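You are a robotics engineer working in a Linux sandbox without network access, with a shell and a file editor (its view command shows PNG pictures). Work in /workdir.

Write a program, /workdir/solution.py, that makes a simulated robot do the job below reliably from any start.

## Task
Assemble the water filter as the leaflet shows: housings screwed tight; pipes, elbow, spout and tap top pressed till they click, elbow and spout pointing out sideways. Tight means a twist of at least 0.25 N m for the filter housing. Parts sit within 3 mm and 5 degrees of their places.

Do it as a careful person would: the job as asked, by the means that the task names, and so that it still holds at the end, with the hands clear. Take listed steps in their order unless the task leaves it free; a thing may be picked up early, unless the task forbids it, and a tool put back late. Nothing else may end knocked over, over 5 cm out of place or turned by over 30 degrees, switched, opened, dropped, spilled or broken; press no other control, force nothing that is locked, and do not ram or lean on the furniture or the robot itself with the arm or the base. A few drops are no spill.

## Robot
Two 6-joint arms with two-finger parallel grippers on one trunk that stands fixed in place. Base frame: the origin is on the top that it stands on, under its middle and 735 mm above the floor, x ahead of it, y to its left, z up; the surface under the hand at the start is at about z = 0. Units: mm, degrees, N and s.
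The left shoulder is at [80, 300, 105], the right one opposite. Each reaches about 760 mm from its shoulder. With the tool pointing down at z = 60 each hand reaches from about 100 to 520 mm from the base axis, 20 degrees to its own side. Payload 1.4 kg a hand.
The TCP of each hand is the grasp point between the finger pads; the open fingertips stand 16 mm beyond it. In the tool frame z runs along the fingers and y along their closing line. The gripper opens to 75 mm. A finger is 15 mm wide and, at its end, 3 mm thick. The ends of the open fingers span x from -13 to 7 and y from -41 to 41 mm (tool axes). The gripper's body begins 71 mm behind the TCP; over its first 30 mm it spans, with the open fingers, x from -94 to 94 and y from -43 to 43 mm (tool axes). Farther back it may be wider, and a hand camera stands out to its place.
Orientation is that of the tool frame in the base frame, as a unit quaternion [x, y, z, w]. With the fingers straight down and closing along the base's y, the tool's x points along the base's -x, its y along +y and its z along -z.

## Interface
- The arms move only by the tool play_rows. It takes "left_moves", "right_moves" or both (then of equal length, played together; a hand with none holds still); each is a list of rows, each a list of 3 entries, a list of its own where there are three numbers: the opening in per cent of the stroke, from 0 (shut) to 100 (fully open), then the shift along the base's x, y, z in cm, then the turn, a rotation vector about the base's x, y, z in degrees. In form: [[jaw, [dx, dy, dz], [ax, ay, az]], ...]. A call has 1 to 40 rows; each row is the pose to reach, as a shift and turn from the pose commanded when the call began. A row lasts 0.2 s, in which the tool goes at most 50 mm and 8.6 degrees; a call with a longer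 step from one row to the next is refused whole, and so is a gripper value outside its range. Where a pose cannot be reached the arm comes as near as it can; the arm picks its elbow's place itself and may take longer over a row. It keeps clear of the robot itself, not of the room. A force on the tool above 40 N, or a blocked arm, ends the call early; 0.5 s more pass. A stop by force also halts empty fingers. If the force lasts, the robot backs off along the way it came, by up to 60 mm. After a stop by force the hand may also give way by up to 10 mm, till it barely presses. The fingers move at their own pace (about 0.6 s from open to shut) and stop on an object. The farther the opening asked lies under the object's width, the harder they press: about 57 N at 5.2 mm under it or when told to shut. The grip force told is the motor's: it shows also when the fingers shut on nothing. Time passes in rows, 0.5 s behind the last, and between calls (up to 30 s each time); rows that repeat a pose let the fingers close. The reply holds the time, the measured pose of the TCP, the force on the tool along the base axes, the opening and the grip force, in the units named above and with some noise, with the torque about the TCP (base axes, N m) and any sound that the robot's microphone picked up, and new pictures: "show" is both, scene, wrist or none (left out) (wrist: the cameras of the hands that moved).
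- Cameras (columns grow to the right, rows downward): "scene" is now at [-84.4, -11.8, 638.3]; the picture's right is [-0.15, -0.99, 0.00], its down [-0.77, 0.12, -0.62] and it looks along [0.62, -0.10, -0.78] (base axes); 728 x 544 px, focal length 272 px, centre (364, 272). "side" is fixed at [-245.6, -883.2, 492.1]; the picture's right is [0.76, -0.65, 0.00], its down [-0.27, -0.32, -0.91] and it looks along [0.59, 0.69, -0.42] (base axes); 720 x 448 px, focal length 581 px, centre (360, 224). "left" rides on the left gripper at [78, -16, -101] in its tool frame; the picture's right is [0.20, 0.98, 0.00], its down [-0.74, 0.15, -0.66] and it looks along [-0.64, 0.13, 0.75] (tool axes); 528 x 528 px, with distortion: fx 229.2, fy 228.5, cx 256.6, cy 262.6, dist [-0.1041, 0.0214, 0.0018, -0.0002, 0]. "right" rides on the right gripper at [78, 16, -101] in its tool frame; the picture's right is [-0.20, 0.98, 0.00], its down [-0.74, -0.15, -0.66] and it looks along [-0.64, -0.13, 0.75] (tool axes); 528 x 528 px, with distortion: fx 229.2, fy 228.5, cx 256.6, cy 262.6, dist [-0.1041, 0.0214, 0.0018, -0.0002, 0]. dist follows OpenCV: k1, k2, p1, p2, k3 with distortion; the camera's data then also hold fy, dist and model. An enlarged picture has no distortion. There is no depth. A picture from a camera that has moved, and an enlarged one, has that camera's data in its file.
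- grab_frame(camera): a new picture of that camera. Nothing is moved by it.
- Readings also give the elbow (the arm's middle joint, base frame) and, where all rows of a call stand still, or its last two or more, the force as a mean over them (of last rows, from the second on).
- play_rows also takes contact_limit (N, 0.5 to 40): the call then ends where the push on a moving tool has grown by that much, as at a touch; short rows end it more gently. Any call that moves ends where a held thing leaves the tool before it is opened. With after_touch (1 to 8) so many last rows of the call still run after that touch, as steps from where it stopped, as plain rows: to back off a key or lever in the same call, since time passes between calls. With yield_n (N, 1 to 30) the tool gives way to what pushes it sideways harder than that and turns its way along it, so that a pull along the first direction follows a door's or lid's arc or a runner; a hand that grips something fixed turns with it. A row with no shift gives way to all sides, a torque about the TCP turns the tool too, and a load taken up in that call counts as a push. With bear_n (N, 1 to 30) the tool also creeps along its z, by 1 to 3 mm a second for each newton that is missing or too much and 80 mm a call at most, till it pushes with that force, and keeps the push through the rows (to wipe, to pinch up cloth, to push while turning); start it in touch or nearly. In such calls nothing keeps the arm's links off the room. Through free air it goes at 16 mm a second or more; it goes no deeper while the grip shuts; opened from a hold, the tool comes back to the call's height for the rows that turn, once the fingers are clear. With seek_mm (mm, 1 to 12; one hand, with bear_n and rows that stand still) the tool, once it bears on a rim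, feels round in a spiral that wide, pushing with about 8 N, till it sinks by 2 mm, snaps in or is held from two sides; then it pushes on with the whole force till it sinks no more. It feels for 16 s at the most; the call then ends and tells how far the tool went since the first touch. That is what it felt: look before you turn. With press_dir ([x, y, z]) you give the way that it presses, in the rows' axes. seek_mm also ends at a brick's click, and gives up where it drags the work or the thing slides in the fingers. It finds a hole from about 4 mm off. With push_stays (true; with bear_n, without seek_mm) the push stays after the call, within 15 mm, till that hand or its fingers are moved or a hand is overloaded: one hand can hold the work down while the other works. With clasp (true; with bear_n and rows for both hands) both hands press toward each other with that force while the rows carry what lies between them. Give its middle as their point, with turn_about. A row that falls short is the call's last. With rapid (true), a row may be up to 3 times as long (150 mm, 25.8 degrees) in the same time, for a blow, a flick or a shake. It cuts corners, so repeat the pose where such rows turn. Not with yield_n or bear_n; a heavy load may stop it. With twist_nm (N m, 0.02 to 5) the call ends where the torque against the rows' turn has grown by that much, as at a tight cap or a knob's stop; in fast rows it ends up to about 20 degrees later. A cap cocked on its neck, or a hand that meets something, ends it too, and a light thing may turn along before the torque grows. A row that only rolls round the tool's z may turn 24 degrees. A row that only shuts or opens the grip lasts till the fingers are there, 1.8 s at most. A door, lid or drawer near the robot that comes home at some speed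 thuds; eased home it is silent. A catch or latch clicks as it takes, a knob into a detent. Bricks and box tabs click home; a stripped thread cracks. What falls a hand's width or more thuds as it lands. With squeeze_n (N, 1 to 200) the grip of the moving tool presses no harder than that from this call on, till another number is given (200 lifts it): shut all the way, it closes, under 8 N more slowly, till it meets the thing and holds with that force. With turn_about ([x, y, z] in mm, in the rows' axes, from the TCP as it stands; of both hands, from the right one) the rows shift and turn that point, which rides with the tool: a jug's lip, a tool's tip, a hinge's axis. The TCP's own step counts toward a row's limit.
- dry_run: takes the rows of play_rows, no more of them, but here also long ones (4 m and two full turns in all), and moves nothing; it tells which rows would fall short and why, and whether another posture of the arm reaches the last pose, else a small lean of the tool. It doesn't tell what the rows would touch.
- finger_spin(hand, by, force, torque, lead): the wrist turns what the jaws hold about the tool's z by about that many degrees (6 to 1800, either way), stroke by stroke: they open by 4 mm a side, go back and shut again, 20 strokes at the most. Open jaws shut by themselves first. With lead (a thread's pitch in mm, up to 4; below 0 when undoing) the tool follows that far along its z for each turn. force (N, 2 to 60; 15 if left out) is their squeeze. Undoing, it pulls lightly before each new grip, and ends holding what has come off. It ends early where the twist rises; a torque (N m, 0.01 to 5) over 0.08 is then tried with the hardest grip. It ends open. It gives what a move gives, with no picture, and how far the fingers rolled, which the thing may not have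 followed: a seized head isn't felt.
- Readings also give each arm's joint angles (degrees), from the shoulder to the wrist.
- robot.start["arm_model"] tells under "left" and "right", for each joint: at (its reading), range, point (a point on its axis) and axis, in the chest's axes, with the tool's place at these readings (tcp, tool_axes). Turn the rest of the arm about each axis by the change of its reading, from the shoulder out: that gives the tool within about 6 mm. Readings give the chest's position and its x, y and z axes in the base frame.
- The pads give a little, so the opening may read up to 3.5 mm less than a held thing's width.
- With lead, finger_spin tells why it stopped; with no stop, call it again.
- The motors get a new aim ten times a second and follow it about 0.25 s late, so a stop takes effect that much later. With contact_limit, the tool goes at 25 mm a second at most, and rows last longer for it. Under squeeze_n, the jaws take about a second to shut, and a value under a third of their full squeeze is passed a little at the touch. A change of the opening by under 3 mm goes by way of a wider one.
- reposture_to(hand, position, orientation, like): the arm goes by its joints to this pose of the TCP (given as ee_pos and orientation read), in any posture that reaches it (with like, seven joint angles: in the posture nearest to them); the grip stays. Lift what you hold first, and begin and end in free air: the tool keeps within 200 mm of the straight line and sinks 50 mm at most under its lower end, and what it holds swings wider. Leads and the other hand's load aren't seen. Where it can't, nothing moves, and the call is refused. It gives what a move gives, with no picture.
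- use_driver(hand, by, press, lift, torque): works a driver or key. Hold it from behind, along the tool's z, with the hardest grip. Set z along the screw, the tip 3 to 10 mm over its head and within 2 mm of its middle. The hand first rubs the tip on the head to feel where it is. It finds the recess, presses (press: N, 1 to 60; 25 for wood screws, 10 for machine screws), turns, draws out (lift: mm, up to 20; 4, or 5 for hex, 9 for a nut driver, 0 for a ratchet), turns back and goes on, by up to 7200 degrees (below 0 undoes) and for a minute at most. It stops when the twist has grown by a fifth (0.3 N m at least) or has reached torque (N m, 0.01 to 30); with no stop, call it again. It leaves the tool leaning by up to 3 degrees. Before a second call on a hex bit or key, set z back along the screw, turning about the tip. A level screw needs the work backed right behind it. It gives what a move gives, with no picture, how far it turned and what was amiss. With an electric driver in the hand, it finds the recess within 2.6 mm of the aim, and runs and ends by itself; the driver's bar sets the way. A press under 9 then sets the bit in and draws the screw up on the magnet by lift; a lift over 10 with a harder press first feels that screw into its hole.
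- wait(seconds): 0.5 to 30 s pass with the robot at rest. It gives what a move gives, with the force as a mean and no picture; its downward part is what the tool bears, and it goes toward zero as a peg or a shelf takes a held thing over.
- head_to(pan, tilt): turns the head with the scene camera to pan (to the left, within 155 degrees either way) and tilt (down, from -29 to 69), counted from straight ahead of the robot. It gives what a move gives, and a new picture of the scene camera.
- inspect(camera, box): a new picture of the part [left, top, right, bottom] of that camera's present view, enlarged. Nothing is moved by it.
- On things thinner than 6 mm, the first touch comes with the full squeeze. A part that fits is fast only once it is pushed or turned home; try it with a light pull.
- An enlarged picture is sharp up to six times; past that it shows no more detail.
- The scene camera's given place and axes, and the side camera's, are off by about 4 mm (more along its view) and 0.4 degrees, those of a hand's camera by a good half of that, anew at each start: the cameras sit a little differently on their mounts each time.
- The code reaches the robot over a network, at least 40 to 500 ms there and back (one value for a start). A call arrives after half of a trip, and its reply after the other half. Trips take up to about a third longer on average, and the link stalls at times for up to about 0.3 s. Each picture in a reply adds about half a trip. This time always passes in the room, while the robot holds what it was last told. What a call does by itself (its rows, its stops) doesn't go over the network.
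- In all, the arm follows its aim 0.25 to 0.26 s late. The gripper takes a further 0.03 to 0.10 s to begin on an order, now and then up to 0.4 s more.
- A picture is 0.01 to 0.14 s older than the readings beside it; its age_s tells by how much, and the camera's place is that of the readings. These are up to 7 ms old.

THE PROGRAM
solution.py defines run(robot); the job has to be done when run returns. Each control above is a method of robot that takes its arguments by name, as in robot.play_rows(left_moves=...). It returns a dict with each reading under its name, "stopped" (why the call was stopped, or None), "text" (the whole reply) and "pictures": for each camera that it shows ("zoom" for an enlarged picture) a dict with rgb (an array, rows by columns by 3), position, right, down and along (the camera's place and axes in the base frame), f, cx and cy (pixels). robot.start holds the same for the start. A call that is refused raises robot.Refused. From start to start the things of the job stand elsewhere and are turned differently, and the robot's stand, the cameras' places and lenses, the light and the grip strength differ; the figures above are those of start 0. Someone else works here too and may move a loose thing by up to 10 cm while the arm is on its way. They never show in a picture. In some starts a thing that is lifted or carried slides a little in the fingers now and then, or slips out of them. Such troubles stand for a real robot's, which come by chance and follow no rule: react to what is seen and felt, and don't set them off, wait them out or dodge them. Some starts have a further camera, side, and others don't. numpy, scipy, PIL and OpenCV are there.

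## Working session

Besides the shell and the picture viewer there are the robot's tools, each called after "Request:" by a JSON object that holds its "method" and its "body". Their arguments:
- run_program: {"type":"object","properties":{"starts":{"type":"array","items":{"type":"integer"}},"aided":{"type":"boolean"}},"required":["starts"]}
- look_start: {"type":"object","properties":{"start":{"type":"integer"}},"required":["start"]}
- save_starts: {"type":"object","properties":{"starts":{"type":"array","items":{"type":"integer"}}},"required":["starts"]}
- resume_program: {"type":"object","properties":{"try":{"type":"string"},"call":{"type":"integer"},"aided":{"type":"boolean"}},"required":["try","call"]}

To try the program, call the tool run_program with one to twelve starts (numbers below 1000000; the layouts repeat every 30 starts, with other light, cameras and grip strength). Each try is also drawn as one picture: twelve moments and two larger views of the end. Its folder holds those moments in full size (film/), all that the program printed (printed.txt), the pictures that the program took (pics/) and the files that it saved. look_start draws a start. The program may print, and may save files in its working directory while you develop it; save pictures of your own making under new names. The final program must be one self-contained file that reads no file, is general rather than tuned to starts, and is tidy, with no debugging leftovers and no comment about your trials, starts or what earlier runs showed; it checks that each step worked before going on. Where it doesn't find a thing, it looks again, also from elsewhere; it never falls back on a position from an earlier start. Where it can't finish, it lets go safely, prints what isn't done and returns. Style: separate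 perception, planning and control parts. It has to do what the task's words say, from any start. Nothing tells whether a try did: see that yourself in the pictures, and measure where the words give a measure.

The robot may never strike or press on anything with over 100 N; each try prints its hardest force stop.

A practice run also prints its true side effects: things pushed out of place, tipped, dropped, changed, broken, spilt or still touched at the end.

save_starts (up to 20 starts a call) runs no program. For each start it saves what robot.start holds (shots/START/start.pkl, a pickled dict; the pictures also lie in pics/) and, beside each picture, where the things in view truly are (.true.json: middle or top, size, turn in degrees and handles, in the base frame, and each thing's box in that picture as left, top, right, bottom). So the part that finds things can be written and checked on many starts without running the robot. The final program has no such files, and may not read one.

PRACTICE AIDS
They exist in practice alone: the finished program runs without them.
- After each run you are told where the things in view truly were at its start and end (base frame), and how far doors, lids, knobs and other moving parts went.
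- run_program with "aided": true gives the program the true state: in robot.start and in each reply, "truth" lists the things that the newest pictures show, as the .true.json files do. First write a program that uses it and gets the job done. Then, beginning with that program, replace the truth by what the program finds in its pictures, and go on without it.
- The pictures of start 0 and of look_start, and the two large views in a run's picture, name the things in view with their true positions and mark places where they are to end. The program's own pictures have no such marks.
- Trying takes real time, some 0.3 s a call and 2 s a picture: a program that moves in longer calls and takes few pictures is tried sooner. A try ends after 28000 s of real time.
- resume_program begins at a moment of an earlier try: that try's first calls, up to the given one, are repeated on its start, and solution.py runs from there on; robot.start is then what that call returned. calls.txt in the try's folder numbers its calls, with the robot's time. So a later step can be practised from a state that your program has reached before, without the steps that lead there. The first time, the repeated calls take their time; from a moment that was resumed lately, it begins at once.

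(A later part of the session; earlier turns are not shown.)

Request:
{"method": "run_program", "body": {"starts": [9,2]}}

```text
start 9: the program crashed; ended at 101 s after 30 calls; force stops 0; side effects: none; picture: runs/012_start9/film.png
truly, at the start (base frame, mm): filter base middle [245.0, -9.0, 40.0], turned -18.0 degrees; red seal ring middle [270.0, -223.0, 23.0], turned -90.0 degrees; white sediment cartridge middle [229.0, 145.0, 62.0], turned 65.0 degrees; grey top guide middle [532.0, 401.0, 24.0], turned 75.0 degrees; red seal ring middle [270.0, -308.0, 23.0], turned -90.0 degrees; black carbon cartridge middle [245.0, 481.0, 50.0], turned 107.0 degrees; grey top guide middle [475.0, 411.0, 24.0], turned -161.0 degrees; red seal ring middle [270.0, -393.0, 23.0], turned -90.0 degrees; orange resin cartridge middle [151.0, 376.0, 18.0], turned 91.0 degrees; grey top guide middle [232.0, 266.0, 24.0], turned -90.0 degrees; chrome trim ring middle [232.0, -461.0, 13.0], turned -73.0 degrees; filter housing middle [529.0, 279.0, 72.0], turned -91.0 degrees; filter housing middle [393.0, 482.0, 60.0], turned -17.0 degrees; filter housing middle [513.0, 167.0, 72.0], turned 179.0 degrees; blue link pipe middle [389.0, -328.0, 30.0], turned -74.0 degrees; blue link pipe middle [419.0, -496.0, 18.0], turned -28.0 degrees
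truly, at the end (base frame, mm): filter base middle [245.0, -9.0, 40.0], turned -18.0 degrees; red seal ring middle [270.0, -223.0, 23.0], turned -90.0 degrees; white sediment cartridge middle [229.0, 145.0, 62.0], turned 65.0 degrees; grey top guide middle [532.0, 401.0, 24.0], turned 75.0 degrees; red seal ring middle [270.0, -308.0, 23.0], turned -90.0 degrees; black carbon cartridge middle [245.0, 481.0, 50.0], turned 107.0 degrees; grey top guide middle [475.0, 411.0, 24.0], turned -161.0 degrees; red seal ring middle [270.0, -393.0, 23.0], turned -90.0 degrees; orange resin cartridge middle [151.0, 376.0, 18.0], turned 91.0 degrees; grey top guide middle [232.0, 266.0, 24.0], turned -90.0 degrees; chrome trim ring middle [232.0, -461.0, 13.0], turned -73.0 degrees; filter housing middle [529.0, 279.0, 72.0], turned -91.0 degrees; filter housing middle [393.0, 482.0, 60.0], turned -17.0 degrees; filter housing middle [513.0, 167.0, 72.0], turned 179.0 degrees; blue link pipe middle [389.0, -328.0, 30.0], turned -74.0 degrees; blue link pipe middle [419.0, -496.0, 18.0], turned -28.0 degrees
Traceback (most recent call last):
  File "solution.py", line 2905, in run
    steps(job, ORDER)
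    ~~~~~^^^^^^^^^^^^
  File "solution.py", line 2910, in steps
    if not job.fit(kind, place): log("FAILED", k); job.leave()
           ~~~~~~~^^^^^^^^^^^^^
  File "solution.py", line 2874, in fit
    if self.attempt(self.carry, kind, place) is None:
       ~~~~~~~~~~~~^^^^^^^^^^^^^^^^^^^^^^^^^
  File "solution.py", line 2743, in attempt
    return action(*arguments)
  File "solution.py", line 2815, in carry
    hands.pick(part, hands.approach(part, leg, goal))
                     ~~~~~~~~~~~~~~^^^^^^^^^^^^^^^^^
  File "solution.py", line 2492, in approach
    if not self.eyes.sight_part(arm, part):
           ~~~~~~~~~~~~~~~~~~~~^^^^^^^^^^^
  File "solution.py", line 2310, in sight_part
    fits = Finder([small], world, world.over_base(part.middle)).candidates(kind, 2, near, [part])
  File "solution.py", line 1258, in candidates
    known = world.fittings + world.base_solids()[self.on_base:] + [part.screen() for part in world.standing(without)]
                             ~~~~~~~~~~~~~~~~~~~^^^^^^^^^^^^^^^
TypeError: slice indices must be integers or None or have an __index__ method

start 2: the program crashed; ended at 94 s after 30 calls; force stops 0; side effects: none; picture: runs/012_start2/film.png
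truly, at the start (base frame, mm): filter base middle [350.0, 102.0, 43.0], turned -90.0 degrees; red seal ring middle [270.0, -123.0, 23.0], turned -90.0 degrees; white sediment cartridge middle [541.0, 506.0, 62.0], turned -109.0 degrees; grey top guide middle [338.0, 464.0, 24.0], turned 71.0 degrees; red seal ring middle [270.0, -208.0, 23.0], turned -90.0 degrees; black carbon cartridge middle [228.0, 129.0, 62.0], turned -123.0 degrees; grey top guide middle [226.0, 213.0, 24.0], turned -158.0 degrees; red seal ring middle [270.0, -293.0, 23.0], turned -90.0 degrees; orange resin cartridge middle [152.0, 415.0, 18.0], turned 90.0 degrees; grey top guide middle [443.0, 593.0, 12.0], turned -28.0 degrees; chrome trim ring middle [464.0, -305.0, 18.0], turned -170.0 degrees; filter housing middle [188.0, 339.0, 60.0], turned -23.0 degrees; filter housing middle [537.0, 195.0, 72.0], turned 128.0 degrees; filter housing middle [535.0, 423.0, 72.0], turned -173.0 degrees; blue link pipe middle [188.0, -150.0, 18.0], turned 125.0 degrees; blue link pipe middle [434.0, -239.0, 30.0], turned 7.0 degrees
truly, at the end (base frame, mm): filter base middle [350.0, 102.0, 43.0], turned -90.0 degrees; red seal ring middle [270.0, -123.0, 23.0], turned -90.0 degrees; white sediment cartridge middle [541.0, 506.0, 62.0], turned -109.0 degrees; grey top guide middle [338.0, 464.0, 24.0], turned 71.0 degrees; red seal ring middle [270.0, -208.0, 23.0], turned -90.0 degrees; black carbon cartridge middle [228.0, 129.0, 62.0], turned -123.0 degrees; grey top guide middle [226.0, 213.0, 24.0], turned -158.0 degrees; red seal ring middle [270.0, -293.0, 23.0], turned -90.0 degrees; orange resin cartridge middle [152.0, 415.0, 18.0], turned 90.0 degrees; grey top guide middle [443.0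, 593.0, 12.0], turned -28.0 degrees; chrome trim ring middle [464.0, -305.0, 18.0], turned -170.0 degrees; filter housing middle [188.0, 339.0, 60.0], turned -23.0 degrees; filter housing middle [537.0, 195.0, 72.0], turned 128.0 degrees; filter housing middle [535.0, 423.0, 72.0], turned -173.0 degrees; blue link pipe middle [188.0, -150.0, 18.0], turned 125.0 degrees; blue link pipe middle [434.0, -239.0, 30.0], turned 7.0 degrees
Traceback (most recent call last):
  File "solution.py", line 2905, in run
    steps(job, ORDER)
    ~~~~~^^^^^^^^^^^^
  File "solution.py", line 2910, in steps
    if not job.fit(kind, place): log("FAILED", k); job.leave()
           ~~~~~~~^^^^^^^^^^^^^
  File "solution.py", line 2874, in fit
    if self.attempt(self.carry, kind, place) is None:
       ~~~~~~~~~~~~^^^^^^^^^^^^^^^^^^^^^^^^^
  File "solution.py", line 2743, in attempt
    return action(*arguments)
  File "solution.py", line 2815, in carry
    hands.pick(part, hands.approach(part, leg, goal))
                     ~~~~~~~~~~~~~~^^^^^^^^^^^^^^^^^
  File "solution.py", line 2492, in approach
    if not self.eyes.sight_part(arm, part):
           ~~~~~~~~~~~~~~~~~~~~^^^^^^^^^^^
  File "solution.py", line 2310, in sight_part
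    fits = Finder([small], world, world.over_base(part.middle)).candidates(kind, 2, near, [part])
  File "solution.py", line 1258, in candidates
    known = world.fittings + world.base_solids()[self.on_base:] + [part.screen() for part in world.standing(without)]
                             ~~~~~~~~~~~~~~~~~~~^^^^^^^^^^^^^^^
TypeError: slice indices must be integers or None or have an __index__ method
```

```bash
cd /workdir && ls && wc -l src/*.py
```

```text
L
build.py
exp
mont.py
pics
runs
shots
solution.py
src
start0
v
    54 src/devlog.py
   184 src/s10_geometry.py
   220 src/s20_shapes.py
   213 src/s25_catalogue.py
   299 src/s30_vision.py
   376 src/s40_finding.py
   136 src/s50_calibration.py
   416 src/s60_grasps.py
   109 src/s65_paths.py
   190 src/s70_arm.py
   227 src/s80_eyes.py
   340 src/s85_hands.py
   187 src/s90_job.py
  2951 total
```

```bash
cd /workdir && cat src/s90_job.py && cat exp/t2.py && cat src/devlog.py
```

```text
from s85_hands import *  #DEV

# ======================================================================================
# CONTROL, THE JOB: the leaflet's steps one after the other, and what to do when one goes wrong.
# ======================================================================================

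TROUBLES_PER_STEP = 9
CARRIES_PER_STEP = 24


class Job:
    def __init__(self, robot):
        self.hands = Hands(robot)
        self.arms, self.eyes = self.hands.arms, self.hands.eyes
        self.robot = robot
        self.failed_seatings = 0

    @property
    def world(self):
        return self.eyes.world

    def begin(self):
        self.hands.rise()
        self.eyes.survey(self.eyes.first_survey())
        self.attempt(self.hands.search, Survey(self.world, self.eyes.head, False), lambda: missing_parts(self.world))

    def attempt(self, action, *arguments):
        """Returns what the action returns, or None after trouble."""
        try:
            return action(*arguments)
        except (Trouble, self.robot.Refused) as trouble:
            log(" TROUBLE", trouble, now())  #DEV
            self.trouble = trouble
            return None

    def look_round(self):
        for arm in self.arms.values():
            self.hands.park(arm)
        self.eyes.survey(on_base=True)

    # ---- choosing what to carry ----

    def find(self, kind):
        """Searches till there is a loose part of a kind."""
        world = self.world
        if not world.loose(kind):
            self.look_round()
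        for _ in range(2):
            self.hands.search(Survey(world, self.eyes.head, True), lambda: not world.loose(kind))
            if world.loose(kind):
                return
            world.refuted = [entry for entry in world.refuted if entry[0] is not kind]
            world.parts = [part for part in world.parts if not part.doubtful]
            self.look_round()
        if not world.loose(kind):
            raise Trouble(f"no {kind.name} is to be found")

    def choose(self, kind, target):
        """The part to carry next, where to (None: out of the way), and the first leg."""
        world = self.world
        column = np.concatenate([apply(lifted(target, rise * EZ), kind.hull) for rise in (0.0, kind.hover / 2, kind.hover)])
        intruders = [part for part in world.loose() if part.solid().distance(column).min() < 1.0]
        if not intruders:
            self.find(kind)
        choices = [(part, target if part.kind is kind else None) for part in intruders[:1] or world.loose(kind)]
        routes = [(part, goal, Router(world, self.arms, part, goal).best()) for part, goal in choices]
        routes = [route for route in routes if route[2] is not None]
        if routes:
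            return min(routes, key=lambda route: route[2].cost + 3.0 * route[0].doubtful)
        for part, goal in choices:
            for blocker in blockers(world, self.arms, part, goal):
                leg = Router(world, self.arms, blocker, None).best()
                log("  blocker", blocker.kind.name, blocker.middle, leg is not None)  #DEV
                if leg is not None:
                    return blocker, None, leg
        for part, _ in choices:
            self.hands.view_from_elsewhere(self.hands.nearest_arm(part.middle), part.middle, world.screens([part]))
            if not self.eyes.sight_part(self.hands.nearest_arm(part.middle), part):
                world.parts.remove(part)
                world.refuted.append((part.kind, part.middle))
        raise Trouble(f"there is no way to bring the {kind.name} to its place")

    def onward(self, goal):
        """The next leg for the part in the hand, as it truly lies in the fingers."""
        hands = self.hands
        for slack in (1.5, 3.0):
            leg = Router(self.world, self.arms, hands.held, goal, hands.holding(), slack=slack).best()
            if leg is not None:
                log("  onward", leg.cost, "final" if leg.final else "stop")  #DEV
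                return leg
        if goal is not None:
            return self.onward(None)
        raise Trouble(f"there is nowhere to put the {hands.held.kind.name}")

    # ---- one step of the leaflet ----

    def carry(self, kind, place):
        """Carries a part one leg nearer to the place. Returns whether it has been fitted there."""
        hands, world = self.hands, self.world
        if hands.held is None:
            part, goal, leg = self.choose(kind, world.base @ place)
            hands.pick(part, hands.approach(part, leg, goal))
            self.failed_seatings = 0
        else:
            hands.look_at_held(SLIPPED_GRIP)
            goal = place if hands.held.kind is kind and self.failed_seatings < 2 else None
        part, arm = hands.held, hands.holder
        leg = self.onward(None if goal is None else world.base @ place)
        self.failed_seatings += 1
        with hands.shunning(leg.target @ leg.T):
            if not leg.seated:
                hands.put_down(leg)
                return False
            hands.seat(leg)
        if leg.final:
            part.place = pose(hands.place[:3, :3], place[:3, 3])
        hands.let_go()
        world.set_base(world.base)
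        return leg.final and self.confirm(arm, part)

    def confirm(self, arm, part):
        """Looks whether a part sits in its place, from a second side if need be. If not, it counts as loose again."""
        self.hands.calibration.loosen_base((1.5, 1.5, 0.3), (0.2, 0.2, 0.5))
        if part.kind is HOUSING:
            self.hands.screw(part)
            return True
        well, seen = self.eyes.sits_well(arm, part)
        if not well:
            self.hands.view_from_elsewhere(arm, part.middle, self.world.screens([part]))
            well, seen = self.eyes.sits_well(arm, part)
        if well or part.kind.finish == "click":
            return True
        part.place = None
        if seen is None:
            self.world.parts.remove(part)
        else:
            part.T = seen
        raise Trouble(f"the {part.kind.name} does not sit in its place")

    def fitted(self, kind, place):
        return any(part.kind is kind and part.place is not None and norm(part.place[:3, 3] - place[:3, 3]) < 5.0
                   for part in self.world.parts)

    def recover(self):
        """After trouble: gets the hands clear, and takes stock."""
        hands = self.hands
        for arm in self.arms.values():
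            arm.synchronise()
        if hands.check_held() and hands.place is not None and norm(hands.offset()[:2]) < 15.0 and hands.offset()[2] < hands.held.kind.hover:
            if hands.clicked():
                hands.held.place = hands.place
                hands.let_go()
            else:
                hands.withdraw(hands.held.kind.hover)
        self.look_round()
        return True

    def fit(self, kind, place):
        troubles = 0
        for _ in range(CARRIES_PER_STEP):
            if self.attempt(self.carry, kind, place) is None:
                troubles += 1
                self.attempt(self.recover)
            if self.fitted(kind, place) or troubles == TROUBLES_PER_STEP:
                break
        return self.fitted(kind, place)

    def leave(self):
        """Puts down what is held, and takes both hands out of the way."""
        hands = self.hands
        if hands.check_held():
            self.attempt(lambda: hands.put_down(self.onward(None)))
        for arm in self.arms.values():
            self.attempt(hands.park, arm)


def run(robot):
    job = Job(robot)
    job.begin()
    left = list(STEPS)
    while left and job.fit(*left[0]):
        left.pop(0)
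    job.leave()
    if left:
        print(f"Stopped because {job.trouble}. Not fitted: " + ", ".join(kind.name for kind, _ in left))
    else:
        print("The water filter is assembled.")
def run(robot):
    job = Job(Tap(robot)); job.begin()
    steps(job, ORDER)
def steps(job, order):
    for k in order:
        kind,place=STEPS[k]
        log("STEP", k, kind.name, now()); checkpoint(job, globals())
        if not job.fit(kind, place): log("FAILED", k); job.leave()
    job.leave()
    log("END", now())
ORDER=(0,3,6,9,14)
import numpy as np, cv2, time, os, pickle, resource
from PIL import Image
_F=[None,0,None]
def fmt(a):
    if isinstance(a,np.ndarray): return '['+' '.join(f'{v:.2f}' if abs(v)<10 else f'{v:.1f}' for v in a.ravel())+']'
    if isinstance(a,(float,np.floating)): return f'{a:.2f}'
    if isinstance(a,(list,tuple)): return '('+' '.join(fmt(x) for x in a)+')'
    return str(a)
def log(*a):
    if _F[0] is None: _F[0]=open('log.txt','w')
    print(*[fmt(x) for x in a],file=_F[0],flush=True)
def show(name,view,outlines):
    _F[1]+=1
    im=view.rgb.copy()
    for o in outlines:
        k=view.f[0]/o.view.f[0]
        for p,v in zip(o.pixels,o.support()):
            cv2.circle(im,tuple(np.round(((p+.5)*k-.5)*8).astype(int).tolist()),7,(0,255,0) if v>.4 else (255,0,255),-1,cv2.LINE_AA,3)
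    cv2.putText(im,f'{_F[1]} {name}',(3,16),0,.55,(255,255,0),2)
    os.makedirs('dbg',exist_ok=True); Image.fromarray(im).save(f'dbg/{_F[1]:03d}.jpg',quality=85)
    return f'#{_F[1]}'
class Tap:
    def __init__(self,robot,calls=0):
        self._r=robot; self.calls=calls; self.start=robot.start; self.Refused=robot.Refused; self.time=0.; self.seen=set(); _F[2]=self
    def __getattr__(self,name):
        f=getattr(self._r,name)
        def call(**kw):
            self.calls+=1
            r=f(**kw); self.time=r.get('time',self.time)
            if name not in('inspect','grab_frame','head_to'):
                extra=[l[:230] for l in r['text'].split('\n') if l.strip() and not l.startswith(('left_','right_','chest','head ','time','left joints allow','right joints allow','stops so far'))]
                if extra: log('   TEXT',self.calls,extra)
            return r
        return call
def now():
    t=_F[2]
    return f'[call {t.calls} t {t.time:.0f} cpu {time.process_time():.0f} mem {resource.getrusage(0).ru_maxrss//1024}]' if t else ''
def _named(g):
    out={}
    for k,v in g.items():
        if isinstance(v,type) and v.__module__==g['View'].__module__ or type(v).__name__ in('Kind','Shape','Block','Rods','Obstacles') or k=='PARKED': out[k]=v
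    return out
def checkpoint(job,g):
    if _F[2] is None: return
    ids={id(v):k for k,v in _named(g).items()}; ids[id(_F[2])]='robot'
    class P(pickle.Pickler):
        def persistent_id(s,o): return ids.get(id(o),'none' if type(o) is dict and o is getattr(job.eyes.head,'_made',None) else None)
    os.makedirs('ck',exist_ok=True)
    with open(f'ck/{_F[2].calls}.pkl','wb') as f: P(f).dump(job)
def restore(path,g,robot):
    names=_named(g); names['robot']=robot; names['none']={}
    class U(pickle.Unpickler):
        def persistent_load(s,k): return names[k]
    return U(open(path,'rb')).load()
```

```bash
cd /workdir && cat src/s85_hands.py
```

```text
from s80_eyes import *  #DEV

# ======================================================================================
# CONTROL, THE SKILLS: moving about, taking, seating, pressing and screwing.
# ======================================================================================

# Where a part is tried, in millimetres from where its place is seen, one try after the other.
TRIES = [np.zeros(3)] * 3 + list(1.1 * circle(np.eye(3), 5)[[0, 2, 4, 1, 3]])


class Hands:
    """Both arms at work. One part at most is held: held is the part, grip its pose in the camera's frame."""

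    def __init__(self, robot):
        self.calibration, self.random = Calibration(), np.random.default_rng(0)
        self.arms = {hand: Arm(robot, hand, self.calibration) for hand in HANDS}
        self.eyes = Eyes(robot, self.arms, self.calibration)
        self.sightings = dict.fromkeys(HANDS, 0)
        self.held = self.holder = self.grip = self.width = self.back = self.place = None

    @property
    def world(self):
        return self.eyes.world

    # ---- moving about ----

    def pathfinder(self, arm, opening=None):
        load = apply(self.grip_in_tool(), self.held.kind.hull) if arm is self.holder else np.zeros((0, 3))
        opening = arm.width if opening is None else max(opening, arm.width)
        return Pathfinder(Surroundings(self.world, self.arms, arm.hand), opening, load, self.random)

    def go(self, arm, q, opening=None):
        """Moves an arm through free air, with the other one out of the way."""
        if q is not PARKED:
            self.park(self.arms[other(arm.hand)])
        path = self.pathfinder(arm, opening).path(arm.q, q)
        if path is None:
            raise Trouble(f"there is no free way for the {arm.hand} arm")
        arm.travel(path, opening)

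    def park(self, arm):
        if np.abs(arm.q - PARKED).max() > 4 * DEG:
            self.go(arm, PARKED)

    def rise(self):
        """From the starting posture to the parked one, before anything is known of the table."""
        for arm in self.arms.values():
            raised = arm.q.copy()
            raised[1] = -15 * DEG
            arm.travel([raised, PARKED])
            arm.synchronise(PARKED)

    def calibrate(self, arm):
        """Once for each arm: looks at the base from the postures that teach the most about the arm."""
        calibration, world, hand = self.calibration, self.world, arm.hand
        while self.sightings[hand] < 6:
            aim = apply(world.base, np.array([self.random.uniform(-60, 60), 0.0, 20.0]))
            distances = (270, 360) if self.sightings[hand] < 2 else (220, 330)
            postures = self.pathfinder(arm).viewpoints(aim, distances, world.screens(base=False), 40.0)[0][:30]
            worth = [-np.linalg.slogdet(calibration.expect(hand, (q, np.zeros(6)), aim)[1])[1] - 1.5 * np.abs(q - arm.q).max()
                     for q in postures]
            self.sightings[hand] += 1
            if worth:
                self.go(arm, postures[np.argmax(worth)])
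                if not self.eyes.sight_base(arm, self.eyes.wrist_view(arm)):
                    self.sightings[hand] -= 0.75
                    raise Trouble("the base is not where it was")

    def nearest_arm(self, point):
        return min(self.arms.values(), key=lambda arm: norm(ARM_FOOT[arm.hand] - point) - 150.0 * (self.sightings[arm.hand] > 5))

    def view_from_elsewhere(self, arm, point, screens, distances=(150, 220)):
        """Brings the hand's camera to where it sees a point from a new side."""
        self.calibrate(arm)
        postures, eyes = self.pathfinder(arm).viewpoints(point, distances, screens, 30.0)
        if not len(postures):
            raise Trouble("there is no place to look from")
        novelty = angle_between(eyes - point, apply(arm.tool, CAMERA_AT[arm.hand]) - point)
        self.go(arm, postures[np.argmax(np.minimum(novelty, 50 * DEG) - 0.3 * np.abs(postures - arm.q).max(1))])

    def search(self, survey, wanted):
        """Looks with the hands' cameras where the head sees badly, till the wanted parts are found."""
        while wanted() and survey.worth_while():
            aim = survey.next_aim()
            arm = self.nearest_arm(aim)
            self.calibrate(arm)
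            postures, eyes = self.pathfinder(arm).viewpoints(aim, (200, 300), [], 50.0)
            if len(postures):
                self.go(arm, postures[survey.best_eye(aim, eyes[:25])])
                view = self.eyes.wrist_view(arm, aim, 170.0)
                survey.seen(view)
                Finder([view], self.world, survey.on_base).add_missing()
                log("  search", aim, "missing", [k.name for k in missing_parts(self.world)], show("search", view, [Outline(view, p.kind.shape, p.T, self.world.screens([p]), 6) for p in self.world.loose()]), now())  #DEV

    # ---- taking and leaving ----

    def grip_in_tool(self):
        return self.calibration.mount(self.holder.hand) @ self.grip

    def held_pose(self):
        return self.holder.camera_frame @ self.grip

    def tool_for(self, T):
        """The tool's pose that brings the held part to T."""
        return T @ inverse(self.grip_in_tool())

    def holding(self):
        return self.holder.hand, inverse(self.grip_in_tool()), self.width, self.back

    def approach(self, part, leg, place):
        """Looks at the part from close by and plans anew, till the hand stands before the grasp of the plan."""
        for _ in range(4):
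            arm = self.arms[leg.hand]
            self.calibrate(arm)
            stand_off = leg.source @ leg.T @ shift(z=-leg.back)
            log("  leg", leg.hand, leg.cost, "final" if leg.final else "stop", "tilt", round(angle_between(stand_off[:3, 2], -EZ) / DEG), ">", round(angle_between((leg.target @ leg.T)[:3, 2], -EZ) / DEG), "w", leg.width, "at", part.middle, now())  #DEV
            with self.shunning(leg.source @ leg.T):
                self.go(arm, arm.joints_for(stand_off), float(opening_for(leg.width)))
            if not self.eyes.sight_part(arm, part):
                self.view_from_elsewhere(arm, part.middle, self.world.screens([part]))
                if not self.eyes.sight_part(arm, part):
                    self.world.parts.remove(part)
                    self.world.refuted.append((part.kind, part.middle))
                    raise Trouble(f"the {part.kind.name} is not where it was")
            leg = Router(self.world, self.arms, part, place, favour=(arm.hand, arm.q)).best()
            if leg is None:
                raise Trouble(f"the {part.kind.name} cannot be brought to its place")
            if leg.hand == arm.hand and row_load(arm.tool, leg.source @ leg.T @ shift(z=-leg.back)) < 2.2:
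                break
        return leg

    @contextlib.contextmanager
    def shunning(self, tool):
        """If what is done within goes wrong, later plans keep away from this pose of the tool."""
        try:
            yield
        except Trouble:
            self.world.shunned.append(tool)
            raise

    def reach(self, arm, grasp, back, opening):
        """Puts the open fingers round a thing."""
        stand_off = grasp @ shift(z=-back)
        if row_load(arm.tool, stand_off) > 0.3 or abs(opening - arm.opening) > 2.0:
            self.go(arm, arm.joints_for(stand_off), opening)
        miss = arm.glide(grasp, -back * grasp[:3, 2])
        if 1.8 < norm(miss[:3]) < 5.5:
            miss = arm.glide(grasp, -9.0 * grasp[:3, 2])
        if norm(miss[:3]) > 4.0:
            arm.slide(stand_off)
            raise Trouble("the fingers met something on their way")

    def close(self, arm, width, back):
        """Shuts the fingers on a thing of a known width."""
        opening = arm.opening
        arm.grip(0.0)
        log("   gripped", arm.width, "of", width)  #DEV
        if not -4.5 < arm.width - width < 3.0:
            arm.grip(opening)
            arm.slide(arm.tool @ shift(z=-back))
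            raise Trouble("the fingers did not close on the part")

    def pick(self, part, leg):
        arm = self.arms[leg.hand]
        with self.shunning(leg.source @ leg.T):
            self.reach(arm, leg.source @ leg.T, leg.back, float(opening_for(leg.width)))
            self.close(arm, leg.width, leg.back)
            grip = inverse(arm.tool) @ leg.source
            grip[1, 3] = inverse(leg.T)[1, 3]
            self.held, self.holder, self.width, self.back, part.held = part, arm, leg.width, leg.back, True
            self.grip, arm.heard = inverse(self.calibration.mount(arm.hand)) @ grip, []
            arm.slide(lifted(arm.tool, leg.lift), 90.0)
            self.look_at_held(FRESH_GRIP)

    def check_held(self):
        """Gives the held part up for lost if the fingers have shut on nothing."""
        if self.held is not None and self.holder.width < 0.4 * self.width:
            log("  LOST", self.held.kind.name, self.holder.width)  #DEV
            self.world.parts.remove(self.held)
            self.held = self.holder = None
        return self.held is not None

    def look_at_held(self, looseness, radius=None):
        arm, kind = self.holder, self.held.kind
        if not self.check_held():
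            raise Trouble(f"the {kind.name} has slipped out of the fingers")
        centre = apply(self.held_pose(), kind.shape.middle * (0.5 if radius else 1.0))
        view = self.eyes.wrist_view(arm, centre, radius or kind.shape.reach + 20.0)
        grip = self.eyes.sight_held(arm, view, kind, self.grip, looseness)
        if grip is None:
            raise Trouble(f"the {kind.name} is not to be seen in the fingers")
        self.grip = grip
        return view

    def let_go(self):
        arm, part = self.holder, self.held
        arm.relax()
        part.T = self.held_pose()
        self.held, self.holder, part.held = None, None, False
        arm.grip(float(opening_for(self.width)))
        arm.slide(arm.tool @ shift(z=-self.back), 90.0)

    def put_down(self, leg):
        arm = self.holder
        self.go(arm, arm.joints_for(self.tool_for(lifted(leg.target, leg.rise))))
        self.look_at_held(FRESH_GRIP)
        tool = self.tool_for(leg.target)
        gap = Surroundings(self.world, self.arms, arm.hand).hand_gaps(tool, opening_for(self.width))
        arm.glide(lifted(tool, -np.clip(gap, -8.0, 0.5) * EZ), 0.7 * leg.rise, free=False)
        self.let_go()

    # ---- seating ----

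    def offset(self):
        """Where the held part's mouth is, from its place and in the base's axes."""
        return apply(inverse(self.world.base), self.held_pose()[:3, 3]) - self.place[:3, 3]

    def over_place(self, height, aside=np.zeros(3)):
        return self.tool_for(self.world.base @ lifted(self.place, aside + height * EZ))

    def look_at_place(self, looseness):
        """Sees the held part and its place in one picture."""
        world, kind = self.world, self.held.kind
        view = self.look_at_held(looseness, 85.0)
        screens = [kind.shape.opaque.moved(self.held_pose())]
        if not self.eyes.sight_base(self.holder, view, screens):
            raise Trouble("the base is not where it was")
        for below in world.standing():
            if kind is GUIDE and below.kind in (SEDIMENT, CARBON, RESIN) and below.place is not None and norm(below.place[:2, 3] - self.place[:2, 3]) < 5.0:
                share, T = self.eyes.sight_near(view, below, (1.2, 1.2, 0.6), 0.5, screens=screens)
                top = apply(inverse(world.base) @ T, 90.5 * EZ)
                log("   support", share, top - below.place[:3, 3], show("support", view, [Outline(view, below.kind.shape, T, screens)]))  #DEV
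                if share > 0.3:
                    self.place = pose(self.place[:3, :3], top)
        log("  at", self.offset())  #DEV
        around = Surroundings(world, self.arms, self.holder.hand, slack=3.0)
        tools = np.array([self.over_place(height) for height in (0.0 if kind.finish == "click" else kind.drop, kind.entry + 13.0)])
        if around.solve(tools)[1].min() < 2.0 * DEG or around.hand_gaps(tools, self.width).min() < -0.5:
            raise Trouble(f"the {kind.name} has moved in the fingers")

    def seat(self, leg):
        """Lowers the held part into its place on the base; at the end of its route, a part that clicks is pressed home."""
        arm, kind = self.holder, self.held.kind
        upright = kind.twins[-1] if leg.target[2, 2] < 0 else np.eye(4)
        self.place, self.grip = inverse(self.world.base) @ leg.target @ upright, self.grip @ upright
        self.go(arm, arm.joints_for(self.over_place(kind.hover)))
        self.look_at_place(FRESH_GRIP)
        if kind is HOUSING:
            arm.glide(self.over_place(kind.hover - 3.0), 5.0 * EZ)
            arm.slide(self.over_place(kind.entry + 14.0))
        for aside in TRIES:
            arm.glide(self.over_place(kind.entry + 5.0, aside), 8.0 * EZ)
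            self.look_at_place(KNOWN_GRIP)
            arm.glide(self.over_place(kind.entry - 3.5, aside), 9.0 * EZ, free=False)
            self.calibration.loosen_base((0.7, 0.7, 0.2), (0.1, 0.1, 0.2))
            log("  entered", self.offset(), "of", kind.entry)  #DEV
            if self.offset()[2] > kind.entry - 2.5 and norm(self.offset()[:2]) < 3.0:
                self.push(4.0, 1.0)
            if self.offset()[2] < kind.entry - 2.5 and (self.press() if leg.final and kind.finish == "click" else self.sink()):
                return
            self.withdraw(kind.entry + 11.0)
        raise Trouble(f"the {kind.name} does not go in")

    def withdraw(self, height):
        """Takes the held part straight up to a height over its place."""
        self.holder.relax()
        self.holder.slide(lifted(self.holder.tool, (height - self.offset()[2]) * self.world.base[:3, 2]))

    def lower(self, height):
        if self.offset()[2] > height + 1.5:
            self.holder.slide(lifted(self.holder.tool, (height - self.offset()[2]) * self.world.base[:3, 2]), 25.0)
            log("  down", self.offset())  #DEV

    def push(self, force, depth):
        """Pushes the held part straight down with a force, following it by a depth. Returns how far it sank."""
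        down = -self.world.base[:3, 2]
        step = self.holder.bear(np.r_[force * down, 0, 0, 0], self.held_pose()[:3, 3], np.r_[depth * down, 0, 0, 0])
        log("  push", force, self.offset(), "read", np.array(self.holder.reply[self.holder.hand + "_wrist_force"]), self.holder.width)  #DEV
        return step[:3] @ down

    def sink(self):
        """Takes a part that has entered its place as far down as it goes easily. Returns whether that is far enough."""
        kind = self.held.kind
        if kind is not HOUSING:
            self.lower(kind.drop - 0.5 if kind.finish else 0.25 * kind.drop * (kind is GUIDE))
        for _ in range(8):
            if self.offset()[2] < (kind.drop + 1.0 if kind is not HOUSING else 1.0) or self.push(5.0, 1.5) < 0.5:
                break
        return self.offset()[2] < kind.drop + 1.0

    def press(self):
        """Presses a part that has entered its place. Returns whether it clicked."""
        self.lower(1.0)
        for force in (5.0, 9.0, 14.0, 20.0, 26.0):
            if not self.clicked():
                self.push(force, np.clip(self.offset()[2], 0.5, 2.0))
        return self.clicked()

    def clicked(self):
        return [sound for sound in self.holder.heard if sound in ("snap", "click", "pop")][-1:] in (["snap"], ["click"])

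    # ---- screwing ----

    def screw(self, part):
        stroke = Stroke(self.world, self.arms, part)
        if stroke.cost >= NEVER:
            raise Trouble("no hand can turn the housing")
        arm = self.arms[stroke.hand]
        log("  stroke", stroke.hand, stroke.cost, stroke.angle / DEG, "tilt", angle_between(stroke.T[:3, 2], -EZ) / DEG, "z", stroke.T[2, 3])  #DEV
        self.calibrate(arm)
        at = lambda angle: part.T @ turn(2, -angle) @ stroke.T
        self.go(arm, arm.joints_for(at(0.0) @ shift(z=-stroke.back)), FULL_OPENING)
        self.eyes.sits_well(arm, part)
        self.reach(arm, at(0.0), stroke.back, FULL_OPENING)
        total = 0.0
        for number in range(14):
            self.close(arm, stroke.width, stroke.back)
            point, start = apply(part.T, 100.0 * EZ), arm.tool
            turned = lambda: -(difference(arm.tool, start)[3:] @ part.T[:3, 2])
            for first in np.arange(0.0, stroke.angle - 1e-3, 30 * DEG):
                angles = np.linspace(first, min(first + 30 * DEG, stroke.angle), 8)[1:]
                try:
                    signs = arm.follow([at(angle) for angle in angles], np.array([0, 0, -2.0, 0, 0, 0]), point, twist_nm=0.3)
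                    load = arm.load(point, signs)
                    log("   turn", round(total + turned() / DEG), "lag", (angles[-1] - turned()) / DEG, "off", difference(arm.tool, at(turned()))[:3], "F", load[:3], "T", load[3:], np.array(arm.reply[arm.hand + "_ft_torque"]), arm.width)  #DEV
                except Stopped:
                    log("   stopped at", round(total + turned() / DEG), np.array(arm.reply[arm.hand + "_ft_torque"]))  #DEV
                    for twist in (0.2, 0.35, 0.5, 0.65):
                        step = arm.bear(np.array([0, 0, -2.0, 0, 0, -twist]), point, np.array([0, 0, 0, 0, 0, -0.3 * DEG]))
                        log("   twist", twist, step[:3], step[3:] / DEG, np.array(arm.reply[arm.hand + "_ft_torque"]), arm.width)  #DEV
                    arm.relax()
                    log("   relaxed at", round(total + turned() / DEG))  #DEV
                    arm.grip(FULL_OPENING)
                    arm.slide(arm.tool @ shift(z=-stroke.back), 90.0)
                    return
            total += turned() / DEG
            arm.grip(FULL_OPENING)
            arm.follow([at(angle) for angle in np.linspace(stroke.angle, 0.0, 2 + int(stroke.angle / (7 * DEG)))[1:]])
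            self.eyes.sits_well(arm, part)  #DEV
        arm.slide(arm.tool @ shift(z=-stroke.back), 90.0)
```

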